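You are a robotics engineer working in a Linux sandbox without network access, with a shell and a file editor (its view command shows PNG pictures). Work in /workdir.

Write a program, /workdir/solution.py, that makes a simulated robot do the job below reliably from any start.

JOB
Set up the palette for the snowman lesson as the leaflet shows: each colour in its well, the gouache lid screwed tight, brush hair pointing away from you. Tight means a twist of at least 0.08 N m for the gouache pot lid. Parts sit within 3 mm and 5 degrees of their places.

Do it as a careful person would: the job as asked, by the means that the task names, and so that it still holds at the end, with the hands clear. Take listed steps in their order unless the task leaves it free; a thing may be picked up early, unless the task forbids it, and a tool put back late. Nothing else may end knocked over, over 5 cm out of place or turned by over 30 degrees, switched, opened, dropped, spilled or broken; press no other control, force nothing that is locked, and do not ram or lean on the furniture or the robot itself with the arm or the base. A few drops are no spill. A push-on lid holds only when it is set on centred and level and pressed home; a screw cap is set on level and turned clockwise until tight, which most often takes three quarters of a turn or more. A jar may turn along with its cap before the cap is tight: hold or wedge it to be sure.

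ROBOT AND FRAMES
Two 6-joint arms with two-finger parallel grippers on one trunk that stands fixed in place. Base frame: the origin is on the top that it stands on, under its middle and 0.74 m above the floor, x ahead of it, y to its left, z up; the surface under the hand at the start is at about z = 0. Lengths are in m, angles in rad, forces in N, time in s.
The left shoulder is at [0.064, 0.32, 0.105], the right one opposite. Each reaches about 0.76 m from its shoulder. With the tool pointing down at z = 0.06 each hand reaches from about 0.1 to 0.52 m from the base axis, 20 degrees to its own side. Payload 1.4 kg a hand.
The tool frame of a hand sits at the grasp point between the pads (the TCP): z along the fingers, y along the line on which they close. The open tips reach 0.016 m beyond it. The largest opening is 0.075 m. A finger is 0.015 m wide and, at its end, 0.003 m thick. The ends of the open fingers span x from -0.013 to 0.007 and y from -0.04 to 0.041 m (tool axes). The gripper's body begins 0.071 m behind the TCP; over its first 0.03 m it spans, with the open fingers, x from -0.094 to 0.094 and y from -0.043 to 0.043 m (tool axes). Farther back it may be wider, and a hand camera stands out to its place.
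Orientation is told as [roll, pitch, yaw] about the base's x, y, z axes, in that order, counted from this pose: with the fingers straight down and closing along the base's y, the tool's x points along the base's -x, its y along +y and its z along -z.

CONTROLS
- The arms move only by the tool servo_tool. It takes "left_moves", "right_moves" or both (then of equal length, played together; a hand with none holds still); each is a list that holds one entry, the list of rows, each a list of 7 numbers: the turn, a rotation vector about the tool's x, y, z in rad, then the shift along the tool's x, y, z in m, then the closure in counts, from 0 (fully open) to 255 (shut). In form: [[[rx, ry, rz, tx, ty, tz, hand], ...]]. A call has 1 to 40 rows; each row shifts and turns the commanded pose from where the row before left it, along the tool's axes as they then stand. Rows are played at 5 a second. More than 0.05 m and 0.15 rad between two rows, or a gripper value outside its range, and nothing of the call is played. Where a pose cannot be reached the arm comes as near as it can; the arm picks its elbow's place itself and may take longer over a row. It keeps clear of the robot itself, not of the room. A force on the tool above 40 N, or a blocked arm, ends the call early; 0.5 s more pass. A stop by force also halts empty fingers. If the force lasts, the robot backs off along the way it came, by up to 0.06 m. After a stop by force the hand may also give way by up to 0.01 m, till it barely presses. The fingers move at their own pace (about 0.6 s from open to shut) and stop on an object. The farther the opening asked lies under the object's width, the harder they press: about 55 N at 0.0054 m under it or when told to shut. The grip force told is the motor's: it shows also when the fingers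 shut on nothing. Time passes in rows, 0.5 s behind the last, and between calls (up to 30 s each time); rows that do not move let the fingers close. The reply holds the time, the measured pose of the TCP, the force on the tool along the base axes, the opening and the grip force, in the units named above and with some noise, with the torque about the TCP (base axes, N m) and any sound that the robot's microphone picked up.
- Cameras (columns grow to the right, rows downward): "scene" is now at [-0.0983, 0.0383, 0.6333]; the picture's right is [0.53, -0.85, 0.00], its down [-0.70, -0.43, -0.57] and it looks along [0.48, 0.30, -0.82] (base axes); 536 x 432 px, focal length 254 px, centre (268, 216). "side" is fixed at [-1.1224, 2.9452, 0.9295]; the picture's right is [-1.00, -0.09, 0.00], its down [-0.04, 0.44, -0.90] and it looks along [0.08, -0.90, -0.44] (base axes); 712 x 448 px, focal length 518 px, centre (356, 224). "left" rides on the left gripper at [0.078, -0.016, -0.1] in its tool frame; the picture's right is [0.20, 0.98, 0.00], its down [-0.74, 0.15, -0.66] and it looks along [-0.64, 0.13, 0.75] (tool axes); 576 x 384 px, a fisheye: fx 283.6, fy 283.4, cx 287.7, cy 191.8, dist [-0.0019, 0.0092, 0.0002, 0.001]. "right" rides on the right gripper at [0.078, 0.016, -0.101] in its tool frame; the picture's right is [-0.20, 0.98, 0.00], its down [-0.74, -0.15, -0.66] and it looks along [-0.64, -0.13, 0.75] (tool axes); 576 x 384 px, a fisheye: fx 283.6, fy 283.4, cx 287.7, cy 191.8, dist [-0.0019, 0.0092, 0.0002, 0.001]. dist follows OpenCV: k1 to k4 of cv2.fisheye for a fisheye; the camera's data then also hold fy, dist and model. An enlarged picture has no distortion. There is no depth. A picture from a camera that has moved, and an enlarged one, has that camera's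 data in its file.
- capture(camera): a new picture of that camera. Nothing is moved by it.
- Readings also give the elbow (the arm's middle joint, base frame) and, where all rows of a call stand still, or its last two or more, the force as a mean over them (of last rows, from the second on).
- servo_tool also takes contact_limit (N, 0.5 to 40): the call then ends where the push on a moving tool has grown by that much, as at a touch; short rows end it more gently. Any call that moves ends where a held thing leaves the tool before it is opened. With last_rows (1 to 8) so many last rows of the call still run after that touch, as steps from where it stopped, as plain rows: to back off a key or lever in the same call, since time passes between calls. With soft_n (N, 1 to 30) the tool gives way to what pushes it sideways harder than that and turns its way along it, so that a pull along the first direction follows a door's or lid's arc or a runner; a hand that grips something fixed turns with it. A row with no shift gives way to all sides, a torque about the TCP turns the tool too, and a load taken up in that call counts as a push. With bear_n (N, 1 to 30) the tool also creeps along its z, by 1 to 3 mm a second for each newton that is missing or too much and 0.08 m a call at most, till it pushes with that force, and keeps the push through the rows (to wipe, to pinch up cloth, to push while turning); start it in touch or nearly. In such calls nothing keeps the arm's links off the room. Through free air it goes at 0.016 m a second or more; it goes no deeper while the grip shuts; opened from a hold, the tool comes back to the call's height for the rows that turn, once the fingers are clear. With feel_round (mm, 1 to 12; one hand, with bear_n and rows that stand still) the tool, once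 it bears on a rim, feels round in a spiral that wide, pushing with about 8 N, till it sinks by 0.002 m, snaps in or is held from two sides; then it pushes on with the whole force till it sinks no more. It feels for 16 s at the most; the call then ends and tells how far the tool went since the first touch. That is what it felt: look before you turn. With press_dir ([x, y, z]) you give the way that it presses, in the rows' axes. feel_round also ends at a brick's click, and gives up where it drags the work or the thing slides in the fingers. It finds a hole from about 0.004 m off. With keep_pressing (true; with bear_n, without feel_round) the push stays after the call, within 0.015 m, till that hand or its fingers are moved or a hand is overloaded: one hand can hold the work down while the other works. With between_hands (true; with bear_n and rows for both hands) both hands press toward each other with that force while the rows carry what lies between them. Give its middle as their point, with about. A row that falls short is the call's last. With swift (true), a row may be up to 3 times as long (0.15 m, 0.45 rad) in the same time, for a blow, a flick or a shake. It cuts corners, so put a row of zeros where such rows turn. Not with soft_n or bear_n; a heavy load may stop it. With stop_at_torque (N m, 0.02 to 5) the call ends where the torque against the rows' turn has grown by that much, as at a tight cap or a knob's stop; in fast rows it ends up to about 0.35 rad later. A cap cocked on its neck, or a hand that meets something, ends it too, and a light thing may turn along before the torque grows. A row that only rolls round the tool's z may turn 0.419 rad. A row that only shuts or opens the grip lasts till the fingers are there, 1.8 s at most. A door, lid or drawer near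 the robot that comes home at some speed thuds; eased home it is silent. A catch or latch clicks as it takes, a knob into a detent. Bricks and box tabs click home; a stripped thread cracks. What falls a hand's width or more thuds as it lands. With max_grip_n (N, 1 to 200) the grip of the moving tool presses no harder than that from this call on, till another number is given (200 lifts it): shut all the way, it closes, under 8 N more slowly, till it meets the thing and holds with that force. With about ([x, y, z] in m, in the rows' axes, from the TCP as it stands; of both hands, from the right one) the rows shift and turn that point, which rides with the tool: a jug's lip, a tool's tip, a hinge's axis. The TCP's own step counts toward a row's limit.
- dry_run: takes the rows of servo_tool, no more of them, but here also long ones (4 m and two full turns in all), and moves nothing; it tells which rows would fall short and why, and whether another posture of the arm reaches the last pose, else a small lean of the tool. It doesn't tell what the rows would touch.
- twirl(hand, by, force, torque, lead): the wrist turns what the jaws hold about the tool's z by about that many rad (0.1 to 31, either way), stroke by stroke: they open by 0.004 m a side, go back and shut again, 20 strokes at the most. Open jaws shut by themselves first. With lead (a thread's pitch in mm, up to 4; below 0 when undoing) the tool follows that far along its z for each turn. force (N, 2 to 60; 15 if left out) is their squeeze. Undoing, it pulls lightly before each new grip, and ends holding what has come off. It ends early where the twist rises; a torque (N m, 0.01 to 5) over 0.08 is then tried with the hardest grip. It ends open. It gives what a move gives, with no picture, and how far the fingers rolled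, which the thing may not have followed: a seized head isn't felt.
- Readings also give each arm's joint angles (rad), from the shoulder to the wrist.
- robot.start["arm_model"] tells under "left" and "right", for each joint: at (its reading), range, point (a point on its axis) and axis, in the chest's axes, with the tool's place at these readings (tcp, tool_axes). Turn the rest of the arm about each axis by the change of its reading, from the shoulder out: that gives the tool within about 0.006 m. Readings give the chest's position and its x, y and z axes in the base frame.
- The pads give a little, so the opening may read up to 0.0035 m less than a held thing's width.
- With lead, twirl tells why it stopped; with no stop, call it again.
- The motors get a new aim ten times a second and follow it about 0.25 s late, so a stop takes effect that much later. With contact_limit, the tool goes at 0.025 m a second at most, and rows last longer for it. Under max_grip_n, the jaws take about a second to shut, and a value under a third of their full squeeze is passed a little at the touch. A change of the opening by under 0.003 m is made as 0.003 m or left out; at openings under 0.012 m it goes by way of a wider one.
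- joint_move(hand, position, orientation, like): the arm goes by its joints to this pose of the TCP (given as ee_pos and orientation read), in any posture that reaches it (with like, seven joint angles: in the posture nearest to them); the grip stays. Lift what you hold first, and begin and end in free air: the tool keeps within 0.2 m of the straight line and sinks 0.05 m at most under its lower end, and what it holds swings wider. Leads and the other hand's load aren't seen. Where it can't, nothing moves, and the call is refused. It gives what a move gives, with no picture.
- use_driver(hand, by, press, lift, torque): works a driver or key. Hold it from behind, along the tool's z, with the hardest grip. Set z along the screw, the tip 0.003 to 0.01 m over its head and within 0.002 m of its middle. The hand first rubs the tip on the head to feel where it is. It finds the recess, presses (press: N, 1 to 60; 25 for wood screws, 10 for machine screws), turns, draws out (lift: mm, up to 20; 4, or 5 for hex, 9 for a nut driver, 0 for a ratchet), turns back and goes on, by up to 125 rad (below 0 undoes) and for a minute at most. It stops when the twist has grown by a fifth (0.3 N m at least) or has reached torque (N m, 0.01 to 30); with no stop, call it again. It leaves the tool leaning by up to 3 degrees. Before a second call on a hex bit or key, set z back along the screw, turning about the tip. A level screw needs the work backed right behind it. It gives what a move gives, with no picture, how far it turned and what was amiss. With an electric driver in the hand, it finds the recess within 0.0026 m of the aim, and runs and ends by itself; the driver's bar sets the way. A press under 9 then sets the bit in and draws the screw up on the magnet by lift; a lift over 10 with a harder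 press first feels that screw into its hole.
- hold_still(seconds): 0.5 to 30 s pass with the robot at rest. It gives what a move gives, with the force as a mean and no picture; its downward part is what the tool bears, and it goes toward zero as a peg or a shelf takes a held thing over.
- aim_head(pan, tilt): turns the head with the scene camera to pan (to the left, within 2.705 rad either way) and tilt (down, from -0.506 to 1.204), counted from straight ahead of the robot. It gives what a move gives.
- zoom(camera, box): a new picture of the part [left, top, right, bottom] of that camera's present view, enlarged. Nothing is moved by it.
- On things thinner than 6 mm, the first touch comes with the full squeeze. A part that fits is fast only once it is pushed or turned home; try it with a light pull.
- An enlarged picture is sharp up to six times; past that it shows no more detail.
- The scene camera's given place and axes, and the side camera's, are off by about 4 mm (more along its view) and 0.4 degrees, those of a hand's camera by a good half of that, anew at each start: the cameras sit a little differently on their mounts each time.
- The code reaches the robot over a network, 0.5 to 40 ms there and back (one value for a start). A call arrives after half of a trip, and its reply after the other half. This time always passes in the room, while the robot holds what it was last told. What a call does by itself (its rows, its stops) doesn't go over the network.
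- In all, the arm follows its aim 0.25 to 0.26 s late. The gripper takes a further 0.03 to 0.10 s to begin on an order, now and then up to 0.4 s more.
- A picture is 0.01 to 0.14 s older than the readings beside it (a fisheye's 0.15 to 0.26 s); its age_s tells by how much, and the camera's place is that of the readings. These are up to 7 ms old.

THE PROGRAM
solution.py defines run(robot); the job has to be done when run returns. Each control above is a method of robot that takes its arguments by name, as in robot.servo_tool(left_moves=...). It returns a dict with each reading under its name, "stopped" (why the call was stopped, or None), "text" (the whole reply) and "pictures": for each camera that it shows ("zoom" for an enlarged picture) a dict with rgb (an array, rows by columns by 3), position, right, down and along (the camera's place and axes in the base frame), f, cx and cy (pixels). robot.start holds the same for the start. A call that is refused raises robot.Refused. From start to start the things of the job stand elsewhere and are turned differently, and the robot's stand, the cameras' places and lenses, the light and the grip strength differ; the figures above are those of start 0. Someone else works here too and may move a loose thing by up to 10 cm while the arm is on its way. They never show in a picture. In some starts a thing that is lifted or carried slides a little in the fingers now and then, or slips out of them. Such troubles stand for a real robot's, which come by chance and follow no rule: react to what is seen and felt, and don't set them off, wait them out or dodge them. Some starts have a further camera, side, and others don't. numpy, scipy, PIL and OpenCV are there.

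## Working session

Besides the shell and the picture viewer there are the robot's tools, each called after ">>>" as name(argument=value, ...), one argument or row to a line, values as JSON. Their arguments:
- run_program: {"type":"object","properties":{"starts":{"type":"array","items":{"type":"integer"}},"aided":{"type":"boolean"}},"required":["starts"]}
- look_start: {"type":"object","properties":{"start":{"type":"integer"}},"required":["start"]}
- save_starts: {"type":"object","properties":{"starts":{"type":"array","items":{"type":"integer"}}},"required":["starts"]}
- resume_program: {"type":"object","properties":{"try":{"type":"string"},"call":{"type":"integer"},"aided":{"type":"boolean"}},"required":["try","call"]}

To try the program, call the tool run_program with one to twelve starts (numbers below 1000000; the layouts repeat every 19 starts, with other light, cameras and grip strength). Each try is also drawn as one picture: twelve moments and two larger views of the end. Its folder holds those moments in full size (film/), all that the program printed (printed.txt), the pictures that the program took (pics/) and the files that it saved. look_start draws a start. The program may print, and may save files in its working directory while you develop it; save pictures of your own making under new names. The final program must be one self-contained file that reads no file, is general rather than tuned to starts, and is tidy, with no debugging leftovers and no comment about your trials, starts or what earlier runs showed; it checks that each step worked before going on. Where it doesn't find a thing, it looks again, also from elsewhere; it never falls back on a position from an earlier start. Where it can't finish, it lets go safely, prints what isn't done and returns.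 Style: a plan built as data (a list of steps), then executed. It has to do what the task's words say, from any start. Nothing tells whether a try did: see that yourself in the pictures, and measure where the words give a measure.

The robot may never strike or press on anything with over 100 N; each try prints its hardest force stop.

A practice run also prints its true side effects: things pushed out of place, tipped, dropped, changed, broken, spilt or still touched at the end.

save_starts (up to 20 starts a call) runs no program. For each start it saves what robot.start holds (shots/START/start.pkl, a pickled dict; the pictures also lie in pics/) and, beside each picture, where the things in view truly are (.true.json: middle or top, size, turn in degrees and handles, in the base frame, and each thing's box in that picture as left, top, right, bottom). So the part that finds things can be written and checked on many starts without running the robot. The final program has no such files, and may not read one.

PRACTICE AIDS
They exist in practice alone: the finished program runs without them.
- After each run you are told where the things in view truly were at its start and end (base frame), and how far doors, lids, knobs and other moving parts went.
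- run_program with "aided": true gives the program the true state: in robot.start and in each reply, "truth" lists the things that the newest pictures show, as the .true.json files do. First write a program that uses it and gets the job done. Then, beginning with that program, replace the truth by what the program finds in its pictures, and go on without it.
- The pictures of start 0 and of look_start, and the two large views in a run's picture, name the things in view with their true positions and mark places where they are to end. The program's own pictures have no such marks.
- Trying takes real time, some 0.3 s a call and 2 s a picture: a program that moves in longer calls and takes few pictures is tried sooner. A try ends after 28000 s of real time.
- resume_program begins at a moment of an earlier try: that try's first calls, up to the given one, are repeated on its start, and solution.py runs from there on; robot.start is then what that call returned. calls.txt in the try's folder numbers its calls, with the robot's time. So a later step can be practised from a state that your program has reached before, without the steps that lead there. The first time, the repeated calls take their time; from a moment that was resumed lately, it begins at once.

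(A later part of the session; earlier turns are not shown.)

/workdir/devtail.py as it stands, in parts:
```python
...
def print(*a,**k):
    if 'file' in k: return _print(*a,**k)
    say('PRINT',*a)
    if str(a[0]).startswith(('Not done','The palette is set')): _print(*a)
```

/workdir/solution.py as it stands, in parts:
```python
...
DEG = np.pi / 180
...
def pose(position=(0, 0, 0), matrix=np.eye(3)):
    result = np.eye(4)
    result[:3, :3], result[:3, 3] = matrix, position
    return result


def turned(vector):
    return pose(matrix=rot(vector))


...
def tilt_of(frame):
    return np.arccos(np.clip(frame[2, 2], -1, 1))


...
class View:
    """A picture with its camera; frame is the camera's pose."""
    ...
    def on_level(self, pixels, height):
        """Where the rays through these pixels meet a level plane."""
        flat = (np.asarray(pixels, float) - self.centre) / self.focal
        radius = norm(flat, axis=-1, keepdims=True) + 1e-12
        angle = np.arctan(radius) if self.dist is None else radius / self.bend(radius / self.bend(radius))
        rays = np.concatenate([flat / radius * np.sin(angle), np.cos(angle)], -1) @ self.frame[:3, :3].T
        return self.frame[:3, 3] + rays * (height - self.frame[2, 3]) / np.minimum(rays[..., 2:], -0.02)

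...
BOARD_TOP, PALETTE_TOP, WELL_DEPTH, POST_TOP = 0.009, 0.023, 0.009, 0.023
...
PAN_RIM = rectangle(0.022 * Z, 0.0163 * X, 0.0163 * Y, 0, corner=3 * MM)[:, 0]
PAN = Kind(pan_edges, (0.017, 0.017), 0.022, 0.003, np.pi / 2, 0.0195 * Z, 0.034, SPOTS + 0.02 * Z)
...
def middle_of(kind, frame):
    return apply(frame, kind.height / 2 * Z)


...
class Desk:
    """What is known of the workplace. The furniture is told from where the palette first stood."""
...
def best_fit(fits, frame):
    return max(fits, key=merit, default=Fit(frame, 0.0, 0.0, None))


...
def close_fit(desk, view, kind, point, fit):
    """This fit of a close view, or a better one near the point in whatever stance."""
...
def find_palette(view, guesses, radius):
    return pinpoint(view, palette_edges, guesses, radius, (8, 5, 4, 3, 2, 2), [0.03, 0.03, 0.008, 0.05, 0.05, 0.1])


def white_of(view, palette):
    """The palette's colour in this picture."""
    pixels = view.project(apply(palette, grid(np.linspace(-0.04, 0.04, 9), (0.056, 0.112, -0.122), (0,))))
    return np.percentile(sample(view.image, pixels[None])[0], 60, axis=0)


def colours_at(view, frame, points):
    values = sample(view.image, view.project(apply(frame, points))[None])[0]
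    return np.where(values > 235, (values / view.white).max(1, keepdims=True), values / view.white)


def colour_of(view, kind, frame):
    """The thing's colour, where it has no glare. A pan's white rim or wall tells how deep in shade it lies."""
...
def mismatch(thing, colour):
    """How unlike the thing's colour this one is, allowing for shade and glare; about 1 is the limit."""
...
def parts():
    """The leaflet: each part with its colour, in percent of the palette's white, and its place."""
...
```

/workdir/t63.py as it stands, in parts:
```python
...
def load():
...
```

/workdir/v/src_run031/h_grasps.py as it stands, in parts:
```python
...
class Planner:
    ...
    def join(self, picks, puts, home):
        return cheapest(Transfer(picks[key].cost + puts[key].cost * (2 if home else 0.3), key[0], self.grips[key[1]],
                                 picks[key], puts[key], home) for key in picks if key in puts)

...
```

View /workdir/runs/032_start157/film.png

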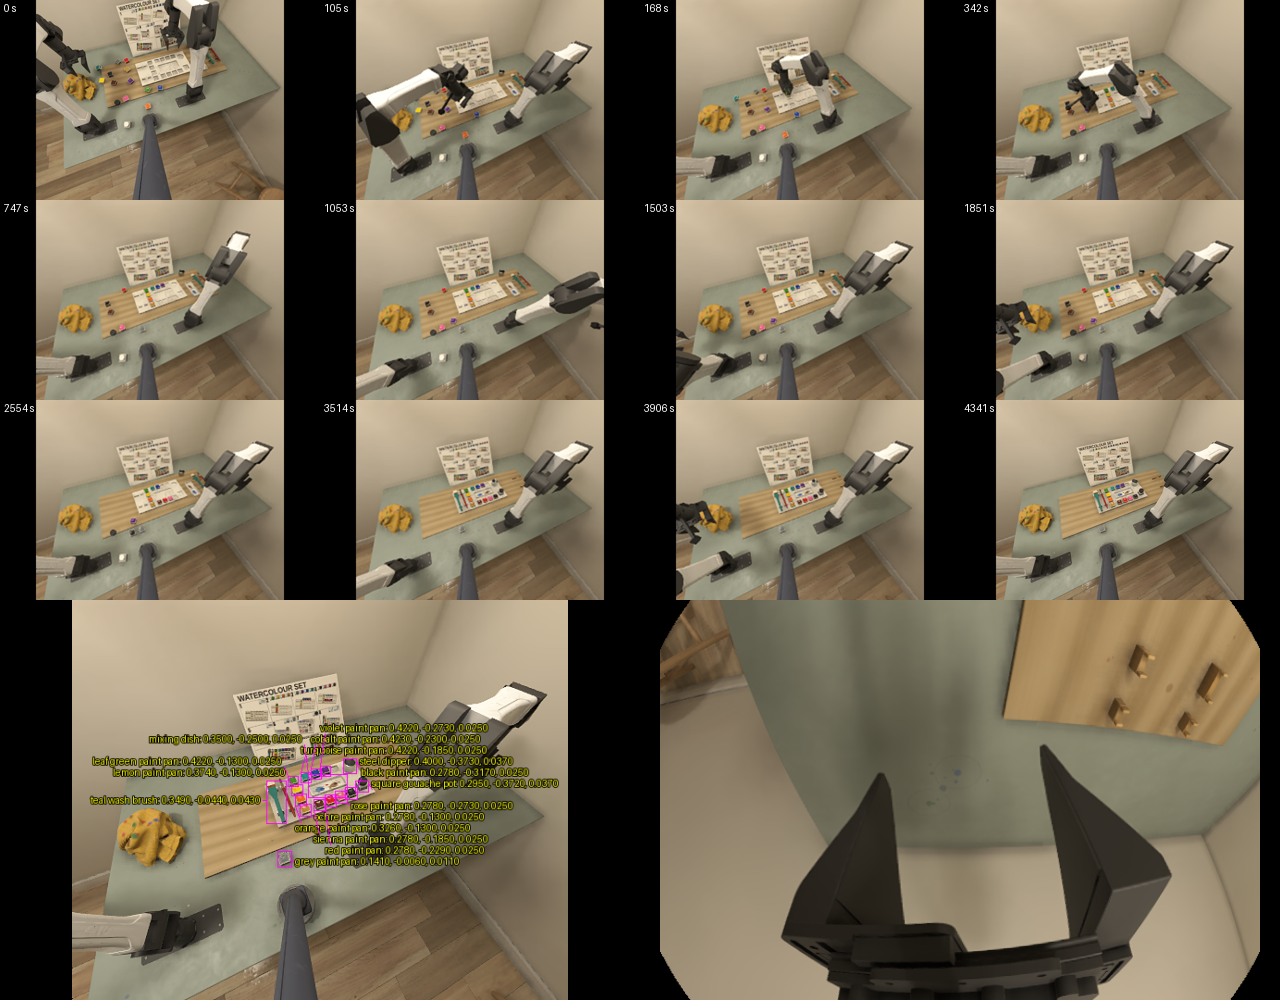

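```bash
cd /workdir && cat mont.py | head -30; awk '$2>330 && $2<800 && $4!="servo_tool" {printf "%s:%s:%s ", $1,int($2),substr($4,1,1)}' runs/032_start157/calls.txt; ls runs/032_start157/pics | sed -n 200,206p; cat runs/032_start157/pics/$(ls runs/032_start157/pics | grep json | sed -n 150p)
```

```text
import cv2,numpy as np,sys,glob
def montage(ims,out,cols=3,w=None,labels=None):
    ims=[cv2.imread(i) if isinstance(i,str) else i for i in ims]
    h0,w0=ims[0].shape[:2]
    if w: h0=int(h0*w/w0); w0=w
    o=[]
    for k,i in enumerate(ims):
        if i.ndim==2: i=cv2.cvtColor(i,cv2.COLOR_GRAY2BGR)
        s=min(w0/i.shape[1],h0/i.shape[0])
        i=cv2.resize(i,None,fx=s,fy=s,interpolation=cv2.INTER_AREA if s<1 else cv2.INTER_CUBIC)[:h0,:w0]
        c=np.zeros((h0,w0,3),np.uint8); c[:i.shape[0],:i.shape[1]]=i
        if labels: cv2.putText(c,str(labels[k]),(4,16),0,0.55,(0,0,0),3); cv2.putText(c,str(labels[k]),(4,16),0,0.55,(0,255,255),1)
        o.append(c)
    while len(o)%cols: o.append(o[0]*0)
    cv2.imwrite(out,np.vstack([np.hstack(o[i:i+cols]) for i in range(0,len(o),cols)]))
if __name__=='__main__':
    fs=sys.argv[4:]
    montage(fs,sys.argv[1],int(sys.argv[2]),int(sys.argv[3]) or None,[f.split('/')[-1][:-4] for f in fs])
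186:334:z 193:346:z 194:346:c 197:348:z 203:356:z 206:369:z 213:383:z 222:406:z 226:419:z 227:419:z 228:419:z 229:419:z 230:419:z 231:419:z 232:419:z 233:419:z 234:419:z 235:419:z 236:419:z 238:435:z 239:435:z 240:435:z 241:435:z 242:435:z 243:435:z 244:435:z 245:435:z 246:435:z 247:436:z 248:436:z 251:460:z 252:461:z 253:461:z 254:461:z 255:461:z 256:461:z 257:461:z 258:461:z 259:461:z 260:461:z 261:461:z 264:499:z 268:511:z 269:511:z 270:511:z 271:511:z 272:511:z 273:511:z 274:511:z 275:511:z 276:511:z 277:511:z 278:511:z 280:528:z 281:528:z 282:528:z 283:528:z 284:528:z 285:528:z 286:528:z 287:528:z 288:528:z 289:528:z 290:528:z 293:553:z 294:553:z 295:553:z 296:553:z 297:553:z 298:553:z 299:553:z 300:553:z 301:553:z 302:553:z 303:553:z 306:595:c 308:607:c 310:618:c 312:626:c 314:632:c 316:639:c 318:649:c 320:662:c 323:681:c 325:694:c 327:706:c 329:718:c 331:729:c 333:737:c 335:746:c 337:756:c 339:766:c 341:777:c 343:788:c 345:799:c 1207_zoom.png
1214_zoom.json
1214_zoom.png
1215_right.json
1215_right.png
1218_zoom.json
1218_zoom.png
{"position": [-0.0926, -0.0281, 0.6338], "right": [-0.3853, -0.9228, 0.0], "down": [-0.7544, 0.315, -0.576], "along": [0.5315, -0.2219, -0.8175], "f": 745.0, "cx": 196.2, "cy": 67.1, "age_s": 0.044}
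```

```bash
cd /workdir && cat src/f_finding.py
```

```text
# ------------------------------------------------------------ finding things

Sighting = namedtuple("Sighting", "kind frame score colour")
LEVEL, TIPPED, FALLEN, INVERTED = (0,), (20 * DEG,), (45 * DEG, 65 * DEG, 90 * DEG), (np.pi,)
STANDING = (0, 12 * DEG, 24 * DEG)
LOOSE, FLAT = [0.03, 0.03, 0.005, 0.15, 0.15, 0.3], [0.03, 0.03, 0.001, 0.01, 0.01, 0.3]
PLAY, BRUSH_PLAY = np.repeat([3 * MM, 5 * DEG], 3), np.r_[MM * np.array([1.2, 0.5, 1]), DEG * np.array([1, 1.5, 0.7])]
# How a thing may have slipped between the pads: forward and deeper in mm; pitched and askew in degrees.
SLIPS = [(range(-12, 13, 4), range(-9, 7, 3), range(-10, 31, 5)),
         ((-5, 0, 5), (-4, 0, 4), range(-8, 17, 8), range(-16, 17, 8)),
         (range(-12, 13, 4), range(-9, 7, 3), range(-30, -14, 5))]
BRUSH_SLIPS = [(range(-9, 10, 3), (0,), (0,)), ((0,), (0, 3, 6), range(-30, 31, 3))]
CLOSE_UP = (10, 7, 5, 3, 2, 2)
SURE, SEATED, LIKELY = 0.78, 0.68, 0.58
CLEAR, DOUBTFUL = 0.56, 0.42


def is_long(kind):
    return kind.half[0] > 0.05


def is_brush(kind):
    return kind is WASH_BRUSH or kind is ROUND_BRUSH


def falls_of(kind):
    """The stances in which a thing is looked for after a fall."""
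    return [] if is_long(kind) else [FALLEN] + [INVERTED] * (kind is PAN)


def has_fallen(frame):
    return bool(tilt_of(frame) > 35 * DEG)


def stances(kind, tilts):
    """Rotations to try: level, or tipped by these angles over one of its edges; by less over a far end."""
    step = min(10 * DEG, 0.009 / kind.half[0]) if kind.period else 30 * DEG
    turns = []
    for tilt in tilts:
        span, axes = 2 * np.pi if tilt % np.pi else kind.period, [X]
        if tilt and is_long(kind):
            axes = [0.4 * Y, -0.4 * Y] + [X, -X] * (kind is DISH)
        turns += [rot(yaw * Z) @ rot(tilt * axis) for axis in axes
                  for yaw in np.linspace(0, span, max(1, round(span / step)), False)]
    return turns


def resting(desk, kind, point, turn):
    """The pose with this rotation in which a thing would rest over this point."""
    corners = (CUBE * [*kind.half, kind.height / 2]) @ turn.T
    lowest = corners[corners[:, 2] < corners[:, 2].min() + 1 * MM].mean(0)
    middle = np.r_[point[:2], desk.ground(point + lowest) - lowest[2]]
    if is_brush(kind) and abs(turn[0, 0]) > 0.95:
        middle[2] = desk.rest_level(point) or middle[2]
    return pose(middle - turn[:, 2] * kind.height / 2, turn)


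def aligned(kind, frame, like):
    """Of the poses in which the thing looks the same, the one nearest to another."""
    yaw = yaw_of(inv(frame) @ like)
    return frame @ turned((round(yaw / kind.period) * kind.period if kind.period else yaw) * Z)


def above(model, level):
    """A model without the edges that are sunk in a well."""
    def edges(eye):
        samples = model(eye)
        return samples[samples[:, 0, 2] > level]
    return edges


def merit(fit):
    """A fit's score, less for what was hidden and for an unlikely stance."""
    return fit.score * min(1, fit.seen + 0.4) - 0.05 * has_fallen(fit.frame)


def best_fit(fits, frame):
    return max(fits, key=merit, default=Fit(frame, 0.0, 0.0, None))


def pinpoint(view, model, guesses, radius, reaches=(5, 4, 3, 2, 2), spread=LOOSE):
    """The best fit near these guesses."""
    matches = scan(view, model, guesses, radius)[:5]
    return best_fit([refine([view], model, frame, frame, spread, reaches) for _, frame in matches], guesses[0])


def locate(desk, view, kind, point, radius, tilts, reaches=(5, 4, 3, 2, 2)):
    """The best fit near this point, in one of these stances. A brush is too thin to tell its depth: it lies flat."""
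    guesses = [resting(desk, kind, point, turn) for turn in stances(kind, tilts)]
    spread = FLAT if is_brush(kind) and tilts == LEVEL else LOOSE
    return vetted(desk, view, pinpoint(view, kind.edges, guesses, radius, reaches, spread))


def vetted(desk, view, fit):
    """The plain underside of a pan has to be white. It tells little of its distance, so it is put on the ground."""
    if tilt_of(fit.frame) < 165 * DEG:
        return fit
    middle = middle_of(PAN, fit.frame)
    on_ground = view.on_level(view.project(middle), desk.ground(middle) + PAN.height / 2)
    face, rim = (colours_at(view, fit.frame, points).min(1) for points in (SPOTS, PAN_RIM * [1, 1, 0]))
    white = np.median(face) > 0.8 * np.percentile(rim, 70)
    return fit._replace(frame=pose(on_ground - middle) @ fit.frame, score=fit.score * white)


def close_fit(desk, view, kind, point, fit):
    """This fit of a close view, or a better one near the point in whatever stance."""
    fit = vetted(desk, view, fit)
    for tilts in [LEVEL, LEVEL, LEVEL, TIPPED] if is_long(kind) else [STANDING] + falls_of(kind):
        if fit.score < (LIKELY if is_brush(kind) and tilts == TIPPED else SURE):
            fit = best_fit([fit, locate(desk, view, kind, point, max(0.025, kind.half[0] / 2), tilts, CLOSE_UP)], None)
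            point = middle_of(kind, fit.frame) if is_long(kind) and fit.score > DOUBTFUL else point
    return fit


def fit_in_place(view, thing, home):
    """The best fit of a thing that should sit at this pose; a lid may be screwed down, a brush slid or reversed."""
    model, spread = above(thing.kind.edges, 1.5 * MM - thing.home[2, 3]), np.repeat([2 * MM, 2 * DEG], 3)
    guesses = [raised(home, -depth) for depth in np.arange(0, thing.sink + 1 * MM, 2.2 * MM)]
    if is_brush(thing.kind):
        guesses = [home @ pose(shift * MM * X, rot(yaw * Z)) for shift, yaw in grid(range(-15, 16, 3), (0, np.pi))]
        spread = 0.3 * np.array(FLAT)
    return best_fit([refine([view], model, guess, guess, spread, (6, 4, 3, 2, 2)) for guess in guesses], home)


def fit_in_hand(view, thing, guess, pad):
    """The fit of a thing between the pads, where it may have slid or swung, or be held crookedly."""
    model, brush = thing.kind.edges, is_brush(thing.kind)
    play = BRUSH_PLAY if brush else PLAY

    def slipped(frame, forward, deeper, pitches, skews=(0,)):
        return [pad @ pose(MM * np.array([x, 0, z]), rot(DEG * np.array(turn))) @ inv(pad) @ frame
                for x, z, *turn in grid(forward, deeper, skews, pitches, skews)]

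    def best_from(starts, reaches):
        return best_fit([refine([view], model, start, start, play, reaches) for start in starts], guess)

    def support(fit):
        """A pose counts for less if it explains fewer edges than the expected one, or lies far from it."""
        shown, expected = (view.shows(imaged(view, model, frame)[1]).sum() + 1 for frame in (fit.frame, guess))
        return (fit.score - 0.35) * min(shown / expected, 1) - np.dot(gap(fit.frame, guess), (4, 0.1))

    def polished(fit):
        if brush or fit.score > SURE:
            return fit
        other = best_from(slipped(fit.frame, (-1.5, 0, 1.5), (-1.5, 0, 1.5), (-3, 3)), (4, 3, 2, 2))
        return other if other.score > fit.score + 0.025 else fit

    fit = polished(best_from([guess], (12, 8, 5, 3, 2, 2)))
    for slips in BRUSH_SLIPS if brush else SLIPS:
        if fit.score < SURE:
            starts = slipped(guess, *slips)
            other = polished(best_from(starts, CLOSE_UP) if brush else pinpoint(view, model, starts, 2.5 * MM, CLOSE_UP, play))
            fit = other if support(other) > support(fit) + 0.04 else fit
    return fit


def is_home(thing, frame, home, leniency=1.0):
    depth = np.clip(home[2, 3] - frame[2, 3], 0, thing.sink)
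    shift, turn = gap(aligned(thing.kind, raised(frame, depth), home), home)
    return shift < leniency * (2.1 if is_brush(thing.kind) else 2.9) * MM and turn < leniency * 4 * DEG


def find_palette(view, guesses, radius):
    return pinpoint(view, palette_edges, guesses, radius, (8, 5, 4, 3, 2, 2), [0.03, 0.03, 0.008, 0.05, 0.05, 0.1])


def white_of(view, palette):
    """The palette's colour in this picture."""
    pixels = view.project(apply(palette, grid(np.linspace(-0.04, 0.04, 9), (0.056, 0.112, -0.122), (0,))))
    return np.percentile(sample(view.image, pixels[None])[0], 60, axis=0)


def colours_at(view, frame, points):
    values = sample(view.image, view.project(apply(frame, points))[None])[0]
    return np.where(values > 235, (values / view.white).max(1, keepdims=True), values / view.white)


def colour_of(view, kind, frame):
    """The thing's colour, where it has no glare. A pan's white rim or wall tells how deep in shade it lies."""
    eye, spots, whites = apply(inv(frame), view.frame[:3, 3]), kind.swatch, None
    if kind is PAN and unit(eye)[2] < 0.35:
        side = max(SIDES, key=lambda side: eye @ side)
        strip = 0.017 * side + SPOTS[:, :1] * np.cross(Z, side) + 0.2 * SPOTS[:, 1:2] * Z
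        spots, whites = strip + 0.014 * Z, strip + 0.005 * Z
    elif kind is PAN and view.scale(frame[:3, 3]) > 2200:
        whites = PAN_RIM
    light = 1 if whites is None else np.clip(np.percentile(colours_at(view, frame, whites).mean(1), 70) / 1.1, 0.4, 1)
    colours = colours_at(view, frame, spots)
    return np.median(colours[np.argsort(colours.min(1))[:len(colours) // 2]], 0) / light


def mismatch(thing, colour):
    """How unlike the thing's colour this one is, allowing for shade and glare; about 1 is the limit."""
    seen, known = colour + 0.1, thing.colour + 0.1
    shade, glare = np.log(seen.max() / known.max()), 1 - known / known.max()
    difference = seen / seen.max() - known / known.max()
    tint = difference @ np.linalg.solve(0.12 ** 2 * np.eye(3) + 0.4 ** 2 * np.outer(glare, glare), difference)
    return np.sqrt(tint + (shade / (0.8 if shade < 0 or thing.kind is not PAN else 0.4)) ** 2)


def sweep(desk, views, thing, tilts):
    """All that looks like this kind of thing in these pictures."""
    kind, fallen = thing.kind, tilts in (FALLEN, INVERTED)
    turns, matches, sightings = stances(kind, tilts), [], []
    for view in views:
        pitch = 0.13 * view.focal[0]
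        cells = grid(*(np.arange(size % pitch / 2, size, pitch) for size in view.size))
        for point in view.on_level(cells, 0.02):
            if desk.covers(point, 0.05) and view.scale(point) > 600:
                guesses = [resting(desk, kind, point, turn) for turn in turns]
                matches += [(score, middle_of(kind, frame), view)
                            for score, frame in scan(view, kind.edges, guesses, 0.6 * pitch / view.scale(point), 3)[:40]
                            if score > 0.66]
    spots = [other.middle for other in desk.lying() if other.placed or fallen and not other.doubtful]
    for _, point, view in sorted(matches, key=lambda match: -match[0]):
        for ground in (BOARD_TOP, PALETTE_TOP) * is_brush(kind):
            in_rests = view.on_level(view.project(point), ground + BRUSH_AXIS)
            point = in_rests if desk.rest_level(in_rests) == ground + BRUSH_AXIS else point
        if len(sightings) < (24 if kind is PAN else 8 + 8 * fallen) and desk.covers(point) and all(
                norm((point - spot)[:2]) > 0.02 for spot in spots):
            spots.append(point)
            fit = locate(desk, view, kind, point, 0.016, tilts if fallen or is_long(kind) else STANDING)
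            sightings.append(Sighting(kind, fit.frame, merit(fit), colour_of(view, kind, fit.frame)))
    return sightings


def claim(desk, sightings):
    """Gives the loose things the sightings that suit them best; returns those that were clearly seen.

    A doubtful sighting counts only for a thing of which nothing better is known. A fallen thing shows little colour."""
    loose = [thing for thing in desk.things if not thing.placed and all(arm.load is not thing for arm in desk.arms)]

    def quality(thing, sighting):
        if thing.kind is not sighting.kind or any(
                norm(middle_of(thing.kind, sighting.frame) - spot) < 0.015 for spot in thing.refuted):
            return 0.0
        unlike = mismatch(thing, sighting.colour) * (0.5 if has_fallen(sighting.frame) else 1)
        value = sighting.score - unlike / 4
        return value if value > DOUBTFUL and unlike < 1.2 else 0.0

    kept, taken = [], [thing.middle for thing in desk.things if thing.placed]
    for sighting in sorted(sightings, key=lambda sighting: -max(quality(thing, sighting) for thing in desk.things)):
        middle = middle_of(sighting.kind, sighting.frame)
        if any(quality(thing, sighting) for thing in loose) and all(norm(middle - spot) > 0.025 for spot in taken):
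            kept.append(sighting)
            taken.append(middle)
    table = np.array([[quality(thing, sighting) for sighting in kept] for thing in loose]).reshape(len(loose), len(kept))
    clear = []
    for row, column in zip(*linear_sum_assignment(np.maximum(table - DOUBTFUL, 0), maximize=True)):
        thing, frame, value = loose[row], kept[column].frame, table[row, column]
        unknown = thing.frame is None or thing.doubtful
        if value > CLEAR:
            clear.append(thing)
        if value > DOUBTFUL and unknown or value > CLEAR and norm(thing.middle - middle_of(thing.kind, frame)) > 0.012:
            thing.frame, thing.doubtful = frame, value <= CLEAR or has_fallen(frame)
    return clear
```

```bash
cd /workdir && P=runs/032_start157/pics; python mont.py v/a.png 4 320 $P/186_zoom.png $P/193_zoom.png $P/194_*.png $P/197_zoom.png $P/203_zoom.png $P/206_zoom.png $P/213_zoom.png $P/222_zoom.png $P/264_zoom.png $P/306_*.png $P/308_*.png $P/310_*.png; sed -n 183,226p runs/032_start157/calls.txt | awk '{printf "%s:%s:%s ", $1,$2,substr($4,1,1)}'
```

```text
183:328.7:s 184:328.7:z 185:334.8:s 186:334.8:z 187:336.0:s 188:337.3:s 189:339.3:s 190:341.6:s 191:343.1:s 192:346.1:s 193:346.2:z 194:346.2:c 195:347.5:s 196:348.8:s 197:348.8:z 198:350.2:s 199:352.3:s 200:353.6:s 201:354.9:s 202:356.2:s 203:356.3:z 204:362.2:s 205:369.5:s 206:369.5:z 207:371.1:s 208:372.5:s 209:374.4:s 210:376.8:s 211:378.5:s 212:383.7:s 213:383.7:z 214:386.5:s 215:388.8:s 216:391.1:s 217:392.0:s 218:393.4:s 219:394.7:s 220:400.8:s 221:406.1:s 222:406.1:z 223:407.7:s 224:410.9:s 225:419.1:s 226:419.1:z [ WARN:0@0.011] global loadsave.cpp:275 findDecoder imread_('runs/032_start157/pics/186_zoom.png'): can't open/read file: check file path/integrity
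[ WARN:0@0.028] global loadsave.cpp:275 findDecoder imread_('runs/032_start157/pics/194_*.png'): can't open/read file: check file path/integrity
[ WARN:0@0.028] global loadsave.cpp:275 findDecoder imread_('runs/032_start157/pics/197_zoom.png'): can't open/read file: check file path/integrity
[ WARN:0@0.043] global loadsave.cpp:275 findDecoder imread_('runs/032_start157/pics/206_zoom.png'): can't open/read file: check file path/integrity
[ WARN:0@0.043] global loadsave.cpp:275 findDecoder imread_('runs/032_start157/pics/213_zoom.png'): can't open/read file: check file path/integrity
[ WARN:0@0.043] global loadsave.cpp:275 findDecoder imread_('runs/032_start157/pics/222_zoom.png'): can't open/read file: check file path/integrity
Traceback (most recent call last):
  File "/workdir/mont.py", line 18, in <module>
    montage(fs,sys.argv[1],int(sys.argv[2]),int(sys.argv[3]) or None,[f.split('/')[-1][:-4] for f in fs])
    ~~~~~~~^^^^^^^^^^^^^^^^^^^^^^^^^^^^^^^^^^^^^^^^^^^^^^^^^^^^^^^^^^^^^^^^^^^^^^^^^^^^^^^^^^^^^^^^^^^^^^
  File "/workdir/mont.py", line 4, in montage
    h0,w0=ims[0].shape[:2]
          ^^^^^^^^^^^^
AttributeError: 'NoneType' object has no attribute 'shape'
```

View /workdir/v/a.png

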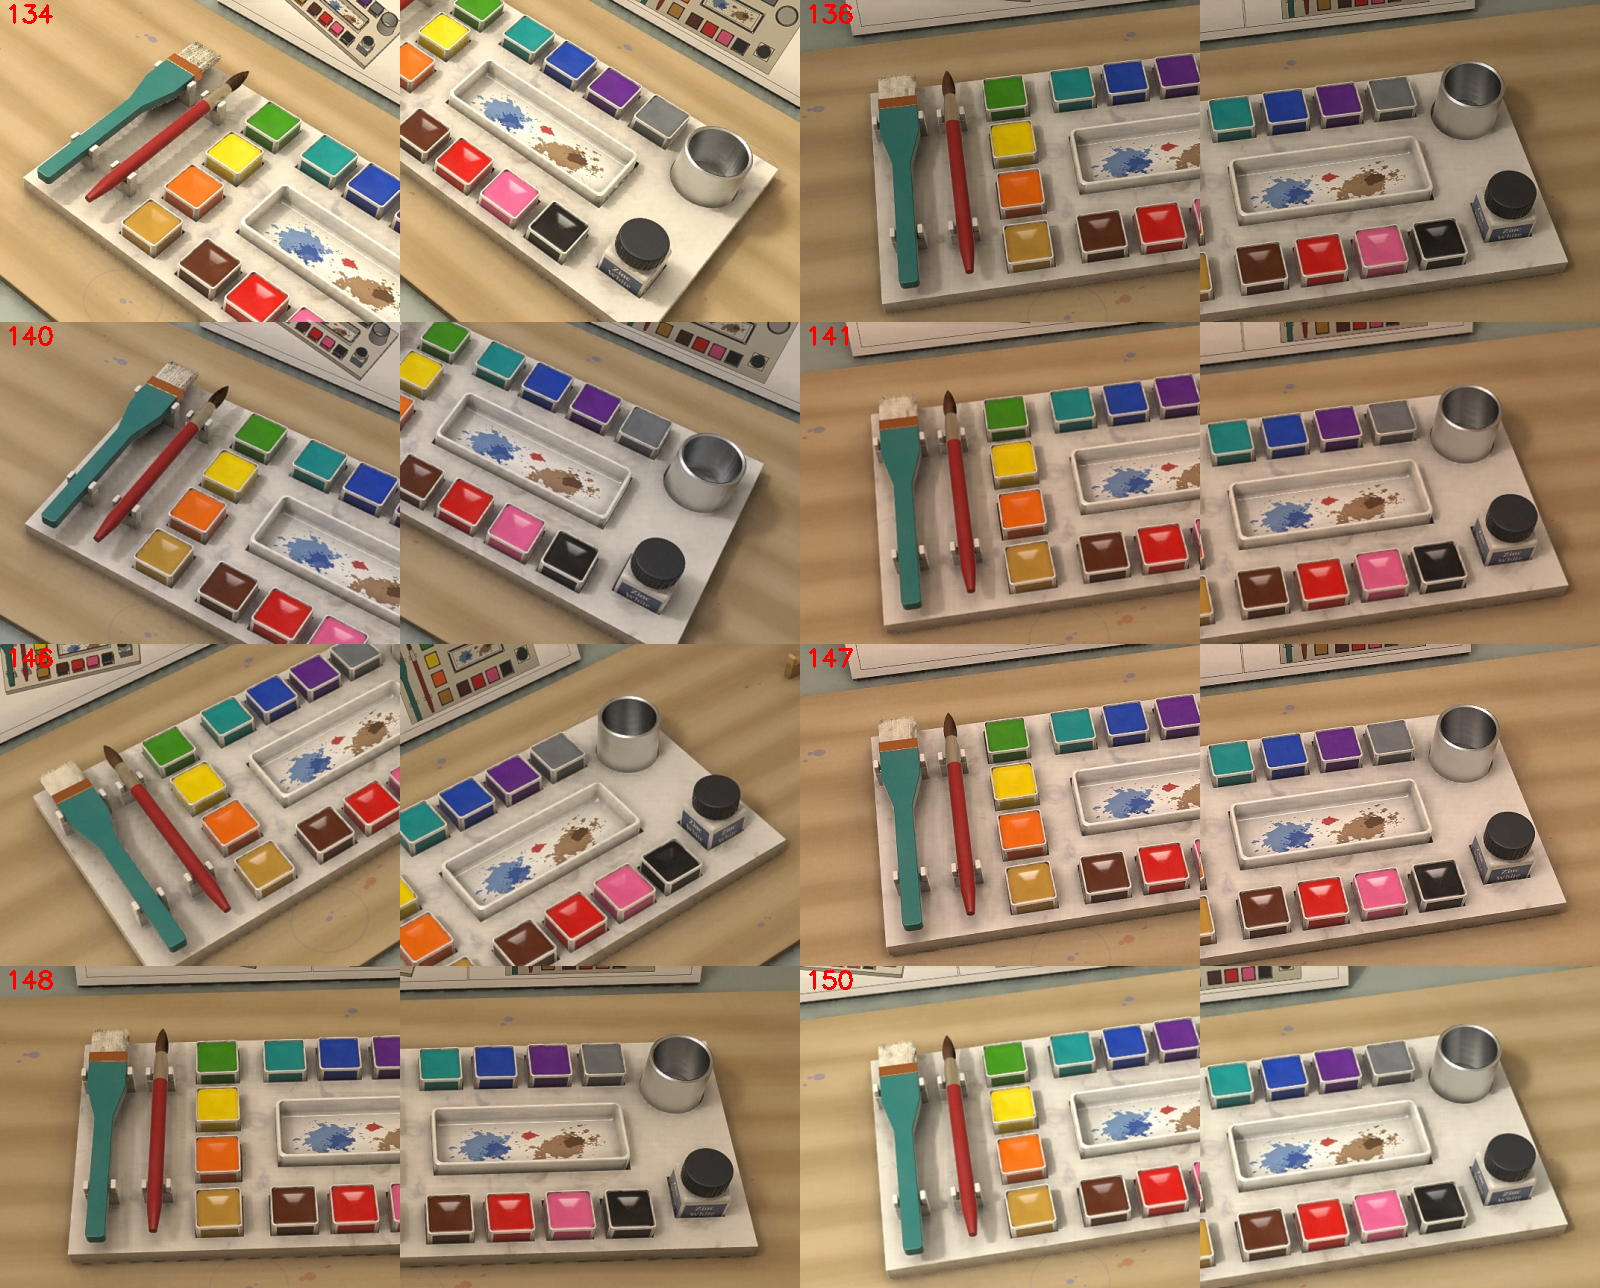

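```bash
cd /workdir && P=runs/032_start157/pics; ls $P | grep png | sort -n | awk -F_ '$1>175 && $1<345' | sed 's/.png//' | tr '\n' ' '
```

```text
183_zoom 184_right 187_zoom 193_zoom 196_zoom 203_zoom 204_right 207_zoom 214_zoom 216_zoom 224_zoom 225_right 228_zoom 234_zoom 238_zoom 246_zoom 256_zoom 260_zoom 261_zoom 262_zoom 263_zoom 264_zoom 265_zoom 266_zoom 267_zoom 268_zoom 269_zoom 270_zoom 273_zoom 274_zoom 275_zoom 276_zoom 277_zoom 278_zoom 279_zoom 280_zoom 281_zoom 282_zoom 283_zoom 287_zoom 288_zoom 289_zoom 290_zoom 291_zoom 292_zoom 293_zoom 294_zoom 295_zoom 296_zoom 297_zoom 301_zoom 305_zoom 306_zoom 307_zoom 308_zoom 309_zoom 310_zoom 311_zoom 312_zoom 313_zoom 314_zoom 315_zoom 318_zoom 319_zoom 320_zoom 321_zoom 322_zoom 323_zoom 324_zoom 325_zoom 326_zoom 327_zoom 328_zoom 331_zoom 332_zoom 333_zoom 334_zoom 335_zoom 336_zoom 337_zoom 338_zoom 339_zoom 340_zoom 341_zoom 
```

```bash
cd /workdir && P=runs/032_start157/pics; python mont.py v/a.png 4 320 $P/216_zoom.png $P/224_zoom.png $P/228_zoom.png $P/234_zoom.png $P/238_zoom.png $P/246_zoom.png $P/256_zoom.png $P/301_zoom.png; python - <<'E'
import glob
P='/workdir/runs/032_start157/'
fs=sorted(glob.glob(P+'pics/*.png'),key=lambda f:int(f.split('/')[-1].split('_')[0]))
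calls=[l.split() for l in open(P+'calls.txt') if l.split()[3] in('zoom','capture')]
print(len(fs),len(calls))
import json,pickle
m=[]
for f,c in zip(fs[len(fs)-len(calls):],calls):
    j=json.load(open(f[:-3]+'json')); m.append((f,int(c[0]),float(c[1]),j['position']))
pickle.dump(m,open('/workdir/v/m157.pkl','wb'))
print(' '.join('%s=%d@%d'%(f.split('/')[-1][:-4],c,t) for f,c,t,p in m if p[2]<0.5 and f.endswith('zoom.png') and t>380 and t<2700))
E
```

```text
799 795
246_zoom=213@383 256_zoom=222@406 301_zoom=264@499 391_zoom=347@821 415_zoom=369@890 422_zoom=376@915 424_zoom=378@916 431_zoom=385@929 437_zoom=390@937 439_zoom=392@946 447_zoom=400@967 561_zoom=508@1369 563_zoom=510@1371 650_zoom=593@1699 748_zoom=688@2060 751_zoom=690@2064 758_zoom=697@2080 765_zoom=704@2095 787_zoom=726@2161 795_zoom=733@2179 802_zoom=740@2198 804_zoom=742@2201 826_zoom=764@2264 833_zoom=771@2279 840_zoom=778@2293 849_zoom=786@2313 856_zoom=793@2325 873_zoom=810@2370 876_zoom=813@2381 880_zoom=817@2387 886_zoom=823@2396 889_zoom=826@2406 897_zoom=833@2420 902_zoom=838@2427 904_zoom=840@2432 913_zoom=849@2454 920_zoom=856@2466 924_zoom=860@2470 930_zoom=866@2477 932_zoom=868@2484 940_zoom=876@2503 944_zoom=880@2506 950_zoom=886@2513 953_zoom=889@2526 960_zoom=896@2537 970_zoom=905@2559 977_zoom=912@2572 981_zoom=916@2576 987_zoom=922@2583 989_zoom=924@2585 996_zoom=931@2597 1000_zoom=935@2602 1008_zoom=943@2616 1010_zoom=945@2621 1017_zoom=952@2635 1021_zoom=956@2637 1027_zoom=962@2645 1029_zoom=964@2652 1036_zoom=971@2662 1040_zoom=975@2667 1046_zoom=981@2677 1048_zoom=983@2682 1052_zoom=986@2697
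```

View /workdir/v/a.png

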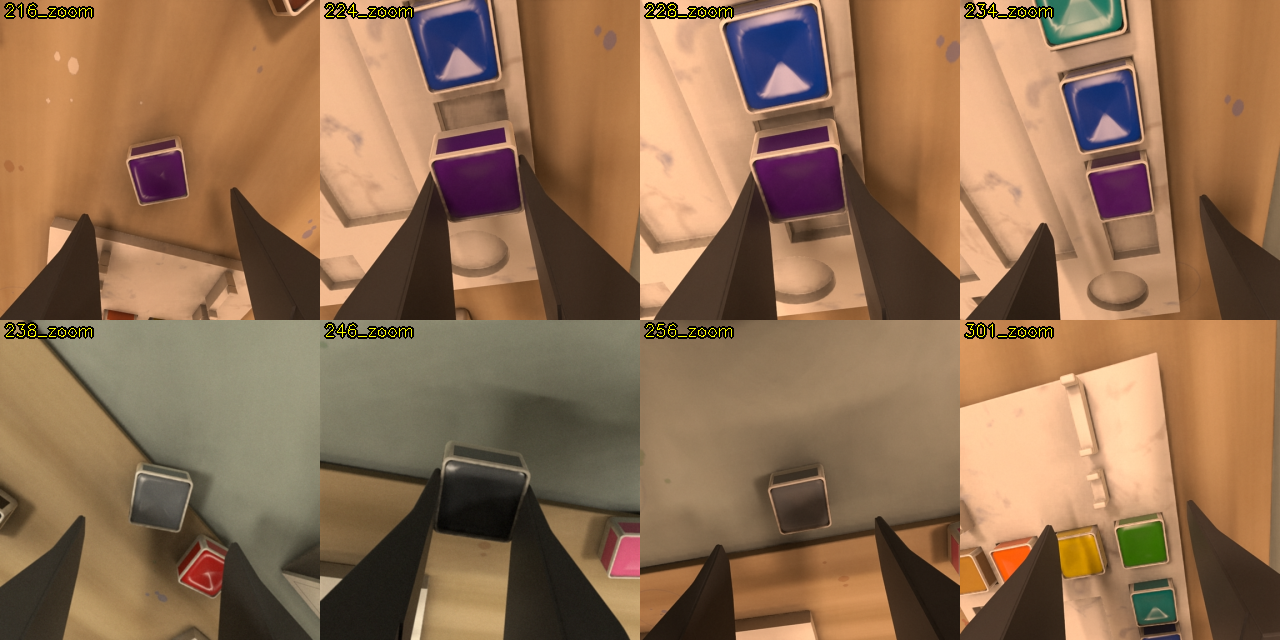

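```bash
cd /workdir && export OMP_NUM_THREADS=1 && grep -n "class View" -A62 src/b_vision.py | head -90; grep -n "class Thing" -A36 src/*.py | cut -d- -f3- ; grep -n "def look" -A22 src/d_arm.py
```

```text
13:class View:
14-    """A picture with its camera; frame is the camera's pose."""
15-
16-    def __init__(self, picture):
17-        self.rgb = picture["rgb"]
18-        self.image = cv2.GaussianBlur(self.rgb.astype(np.float32), (0, 0), 0.7)
19-        self.size = np.array(self.rgb.shape[1::-1])
20-        self.focal = np.array([picture["f"], picture.get("fy", picture["f"])])
21-        self.centre = np.array([picture["cx"], picture["cy"]])
22-        self.dist = np.array(picture["dist"]) if picture.get("model") == "fisheye" else None
23-        self.frame = pose(picture["position"], rigid([picture["right"], picture["down"], picture["along"]]))
24-        self.hidden = np.zeros(self.rgb.shape[:2], np.uint8)
25-        self.spread = {}
26-        self.white = None
27-
28-    def bend(self, angle):
29-        return np.polyval([*self.dist[::-1], 1], angle * angle)
30-
31-    def pixels(self, local):
32-        if self.dist is None:
33-            return local[..., :2] / np.maximum(local[..., 2:], 1e-3) * self.focal + self.centre
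34-        radius = norm(local[..., :2], axis=-1, keepdims=True) + 1e-12
35-        angle = np.minimum(np.arctan2(radius, local[..., 2:]), 1.6)
36-        return local[..., :2] * (angle * self.bend(angle) / radius) * self.focal + self.centre
37-
38-    def project(self, points):
39-        return self.pixels(apply(inv(self.frame), points))
40-
41-    def on_level(self, pixels, height):
42-        """Where the rays through these pixels meet a level plane."""
43-        flat = (np.asarray(pixels, float) - self.centre) / self.focal
44-        radius = norm(flat, axis=-1, keepdims=True) + 1e-12
45-        angle = np.arctan(radius) if self.dist is None else radius / self.bend(radius / self.bend(radius))
46-        rays = np.concatenate([flat / radius * np.sin(angle), np.cos(angle)], -1) @ self.frame[:3, :3].T
47-        return self.frame[:3, 3] + rays * (height - self.frame[2, 3]) / np.minimum(rays[..., 2:], -0.02)
48-
49-    def shows(self, pixels):
50-        inside = ((pixels > 4) & (pixels < self.size - 5)).all(-1)
51-        if self.dist is not None:
52-            inside &= norm((pixels - self.centre) / self.focal, axis=-1) < 1.0
53-        index = np.clip(pixels, 0, self.size - 1).astype(int)
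54-        return inside & (self.hidden[index[..., 1], index[..., 0]] == 0)
55-
56-    def scale(self, point):
57-        """Pixels for each metre at this point."""
58-        local = apply(inv(self.frame), point)
59-        return self.focal[0] / max(local[2] if self.dist is None else norm(local), 0.03)
60-
61-    def box(self, point, radius, aspect):
62-        """The part of the picture round this point, for an enlargement."""
63-        half = np.minimum(radius * self.scale(point) * np.array([aspect, 1]), self.size / 2 - 1)
64-        middle = np.clip(self.project(point), half, self.size - 1 - half)
65-        return [int(value) for value in (*(middle - half), *(middle + half))]
66-
67-    def outline(self, points):
68-        return cv2.convexHull(np.clip(self.project(points), -2000, 2000).astype(np.int32))
69-
70-    def hide(self, points, rim=5):
71-        """Marks what lies behind the hull of these points as not seen."""
72-        hull = self.outline(points)
73-        cv2.fillConvexPoly(self.hidden, hull, 1)
74-        cv2.polylines(self.hidden, [hull], True, 1, rim)
75-
src/e_desk.py:57:class Thing:
    """A part of the job. home is its place in the palette's frame, frame its last known pose.

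    It meets the rim of its place at the height entry over home, and may be screwed down from home by sink."""

    def __init__(self, name, kind, colour, place, yaw=0.0, entry=WELL_DEPTH, sink=0.0):
        self.name, self.kind, self.colour = name, kind, np.array(colour) / 100
        self.home, self.entry, self.sink = pose(place, rot(yaw * Z)), entry, sink
        self.frame = None
        self.placed = self.doubtful = False
        self.refuted, self.missed, self.approaches = [], [], 0
        length, width = kind.half
        self.shapes = [block((-length, -width, 0), (length, width, POT_SHOULDER if kind is POT else kind.height),
                             kind.rounding)] + [post(NOWHERE, POT_NECK, kind.height)] * (kind is POT)
        rim = grid(np.linspace(-length, length, 3 + int(length / 0.015)), (-width, 0, width), (0, kind.height))
        core = np.array([length - kind.rounding, width - kind.rounding, 1])
        self.skin = np.clip(rim, -core, core) + kind.rounding * unit(rim - np.clip(rim, -core, core))

    @property
    def middle(self):
        return middle_of(self.kind, self.frame)

    @property
    def hull(self):
        return apply(self.frame, self.skin)

    def solids(self):
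        return [moved(self.frame, shape) for shape in self.shapes]

    def refute(self):
        """It is not where it was thought to be."""
        self.refuted.append(self.middle)
        self.frame = None


class Desk:
    """What is known of the workplace. The furniture is told from where the palette first stood."""
285:    def look(self, target=None, radius=None):
286-        """A picture in which the hand itself counts as not seen."""
287-        view = self.picture(target, radius)
288-        for side in (1, -1):
289-            view.hide(apply(self.tool, finger_points(self.opening, side)))
290-        view.hide(apply(self.tool, grid((-0.094, 0.012), (-0.06, 0.06), (-0.062, -0.08))))
291-        return view
292-
293-    def picture(self, target=None, radius=None):
294-        """A picture from the hand's camera; enlarged round the target, if there is one."""
295-        if target is not None:
296-            self.lens.frame = self.tool @ self.mount_error @ self.stated_mount
297-            return self.mounted(self.robot.zoom(camera=self.side, box=self.lens.box(target, radius, 1))["pictures"]["zoom"])
298-        return self.mounted(self.robot.capture(camera=self.side)["pictures"][self.side])
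299-
300-    def find_fingers(self):
301-        """Finds how the camera sits on its mount from where it sees the open fingers."""
302-        views, model = [self.picture(), self.picture(self.tool[:3, 3], 0.055)], finger_edges(self.opening)
303-        doubt = [3 * MM] * 3 + [0.25 * DEG] * 3
304-        starts = [refine(views[:1], model, self.tool @ pose(shift * self.stated_mount[:3, 2]), self.tool, doubt,
305-                         (12, 8, 5, 3, 2)) for shift in (-4 * MM, 0, 4 * MM)]
306-        fit = refine(views, model, max(starts, key=lambda fit: fit.score).frame, self.tool, doubt, (4, 3, 2, 2))
307-        if fit.score > 0.5:
```

```bash
cd /workdir && P=runs/032_start157/pics; python mont.py v/a.png 5 256 $P/391_zoom.png $P/415_zoom.png $P/422_zoom.png $P/424_zoom.png $P/431_zoom.png $P/437_zoom.png $P/439_zoom.png $P/447_zoom.png $P/561_zoom.png $P/563_zoom.png $P/650_zoom.png $P/748_zoom.png $P/751_zoom.png $P/758_zoom.png $P/765_zoom.png $P/787_zoom.png $P/826_zoom.png $P/873_zoom.png $P/876_zoom.png $P/880_zoom.png
```

```text
(no output)
```

View /workdir/v/a.png

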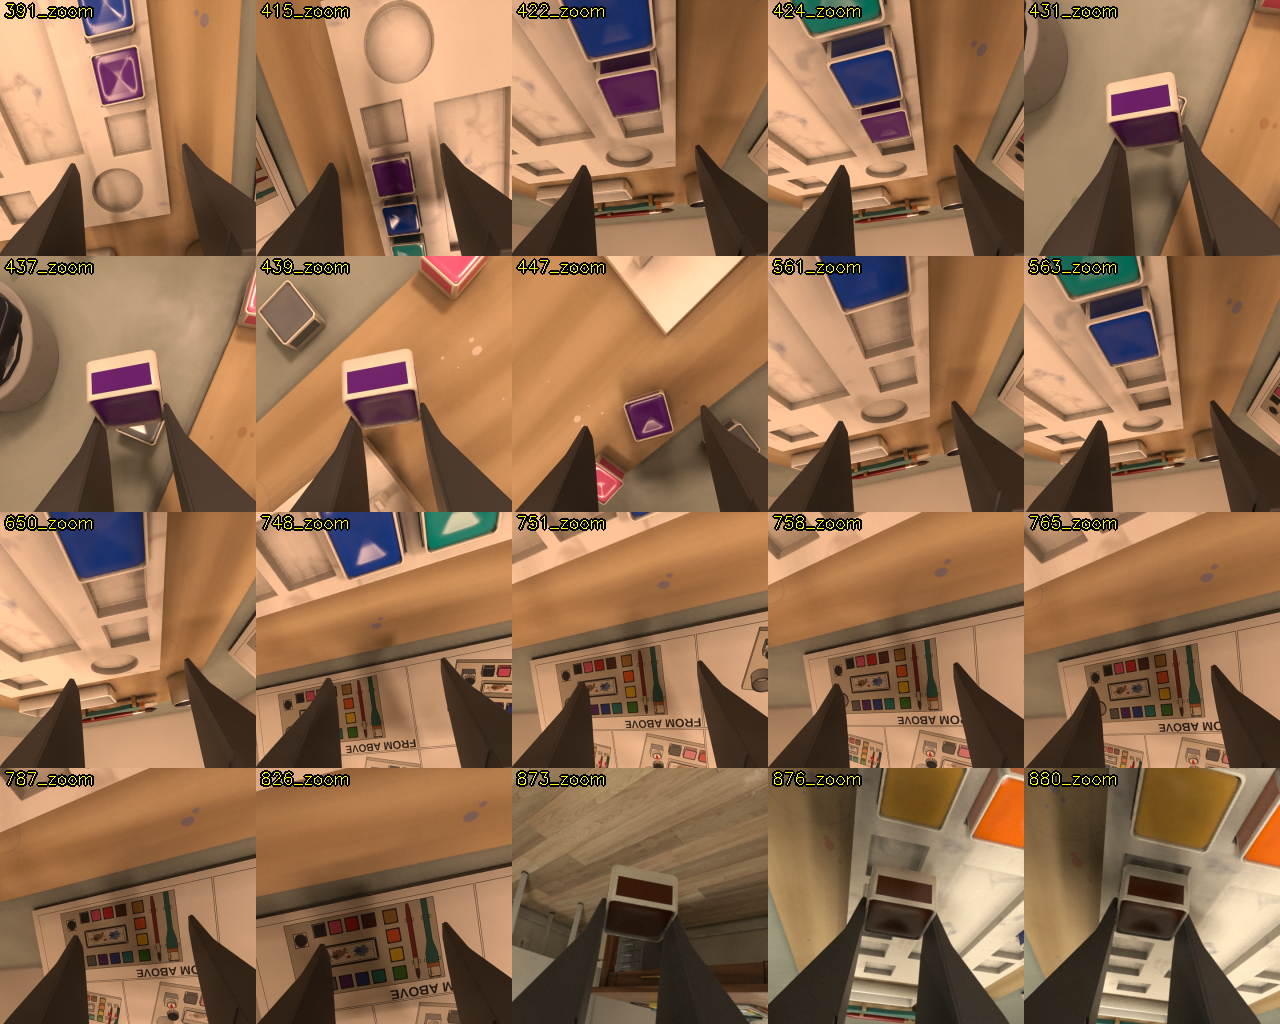

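```bash
cd /workdir && export OMP_NUM_THREADS=1 && cat > t109.py <<'E'
import sys,json,cv2,numpy as np,types
import solution as S
from solution import *
P='/workdir/runs/032_start157/pics/'
def load(n):
    j=json.load(open(P+n+'.json')); j['rgb']=cv2.imread(P+n+'.png')[:,:,::-1].copy(); return View(j)
things=parts()
desk=Desk(pose((0.35,-0.215,PALETTE_TOP)),things,[])
import glob
fs=sorted(glob.glob(P+'*_right.png'),key=lambda f:int(f.split('/')[-1].split('_')[0]))[:4]
for f in fs:
    v=load(f.split('/')[-1][:-4]); fit=find_palette(v,[desk.palette@turned(y*Z) for y in np.arange(-9,10,1.5)*DEG],0.05); print(f[-13:],round(fit.score,2),white_of(v,fit.frame).round())
    if fit.score>0.6 and 'white' not in globals(): white=white_of(v,fit.frame)
for n,px in (('256_zoom',(.5,.56)),('238_zoom',(.5,.55)),('561_zoom',(.5,.5)),('650_zoom',(.5,.5)),('751_zoom',(.5,.5)),('758_zoom',(.5,.5)),('826_zoom',(.5,.5))):
    v=load(n); v.white=white; pt=v.on_level(v.size*np.array(px),0.02)
    fit=close_fit(desk,v,PAN,pt,best_fit([],pose(pt)))
    c=colour_of(v,PAN,fit.frame)
    print(n,'score %.2f seen %.2f tilt %.0f'%(fit.score,fit.seen,tilt_of(fit.frame)/DEG),middle_of(PAN,fit.frame).round(3),'colour',c.round(2),'rim',np.percentile(colours_at(v,fit.frame,PAN_RIM),70,axis=0).round(2),sorted((round(float(mismatch(t,c)),2),t.name[:5]) for t in things[:12])[:4])
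E
time python t109.py
```

```text
000_right.png 0.98 [255. 213. 165.]
022_right.png 0.87 [247. 190. 147.]
024_right.png 0.86 [248. 191. 148.]
026_right.png 0.86 [255. 204. 156.]
256_zoom score 0.92 seen 1.00 tilt 2 [0.14  0.003 0.015] colour [0.32 0.29 0.29] rim [0.74 0.7  0.72] [(0.82, 'black'), (1.24, 'grey '), (1.9, 'sienn'), (2.19, 'ochre')]
238_zoom score 0.85 seen 1.00 tilt 6 [0.514 0.09  0.027] colour [0.44 0.5  0.59] rim [0.74 0.81 0.9 ] [(1.09, 'grey '), (1.78, 'turqu'), (1.81, 'cobal'), (1.96, 'viole')]
561_zoom score 0.39 seen 1.00 tilt 176 [ 0.424 -0.341  0.034] colour [0.74 0.66 0.63] rim [0.79 0.71 0.69] [(1.33, 'grey '), (1.76, 'ochre'), (1.8, 'rose '), (1.91, 'sienn')]
650_zoom score 0.46 seen 1.00 tilt 173 [ 0.422 -0.341  0.034] colour [0.65 0.58 0.54] rim [0.84 0.76 0.73] [(1.49, 'grey '), (1.69, 'ochre'), (1.72, 'sienn'), (1.82, 'rose ')]
751_zoom score 0.54 seen 1.00 tilt 41 [ 0.545 -0.312  0.032] colour [0.39 0.22 0.18] rim [0.44 0.29 0.24] [(0.42, 'sienn'), (1.56, 'red p'), (1.61, 'orang'), (1.92, 'ochre')]
758_zoom score 0.57 seen 1.00 tilt 23 [ 0.559 -0.333  0.018] colour [0.22 0.12 0.1 ] rim [0.49 0.43 0.39] [(0.93, 'sienn'), (2.08, 'ochre'), (2.08, 'red p'), (2.1, 'orang')]
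826_zoom score 0.69 seen 1.00 tilt 41 [ 0.546 -0.314  0.028] colour [0.31 0.17 0.11] rim [0.43 0.38 0.33] [(0.43, 'sienn'), (1.64, 'orang'), (1.76, 'red p'), (1.91, 'ochre')]
real	0m4.887s
user	0m4.337s
sys	0m0.334s
```

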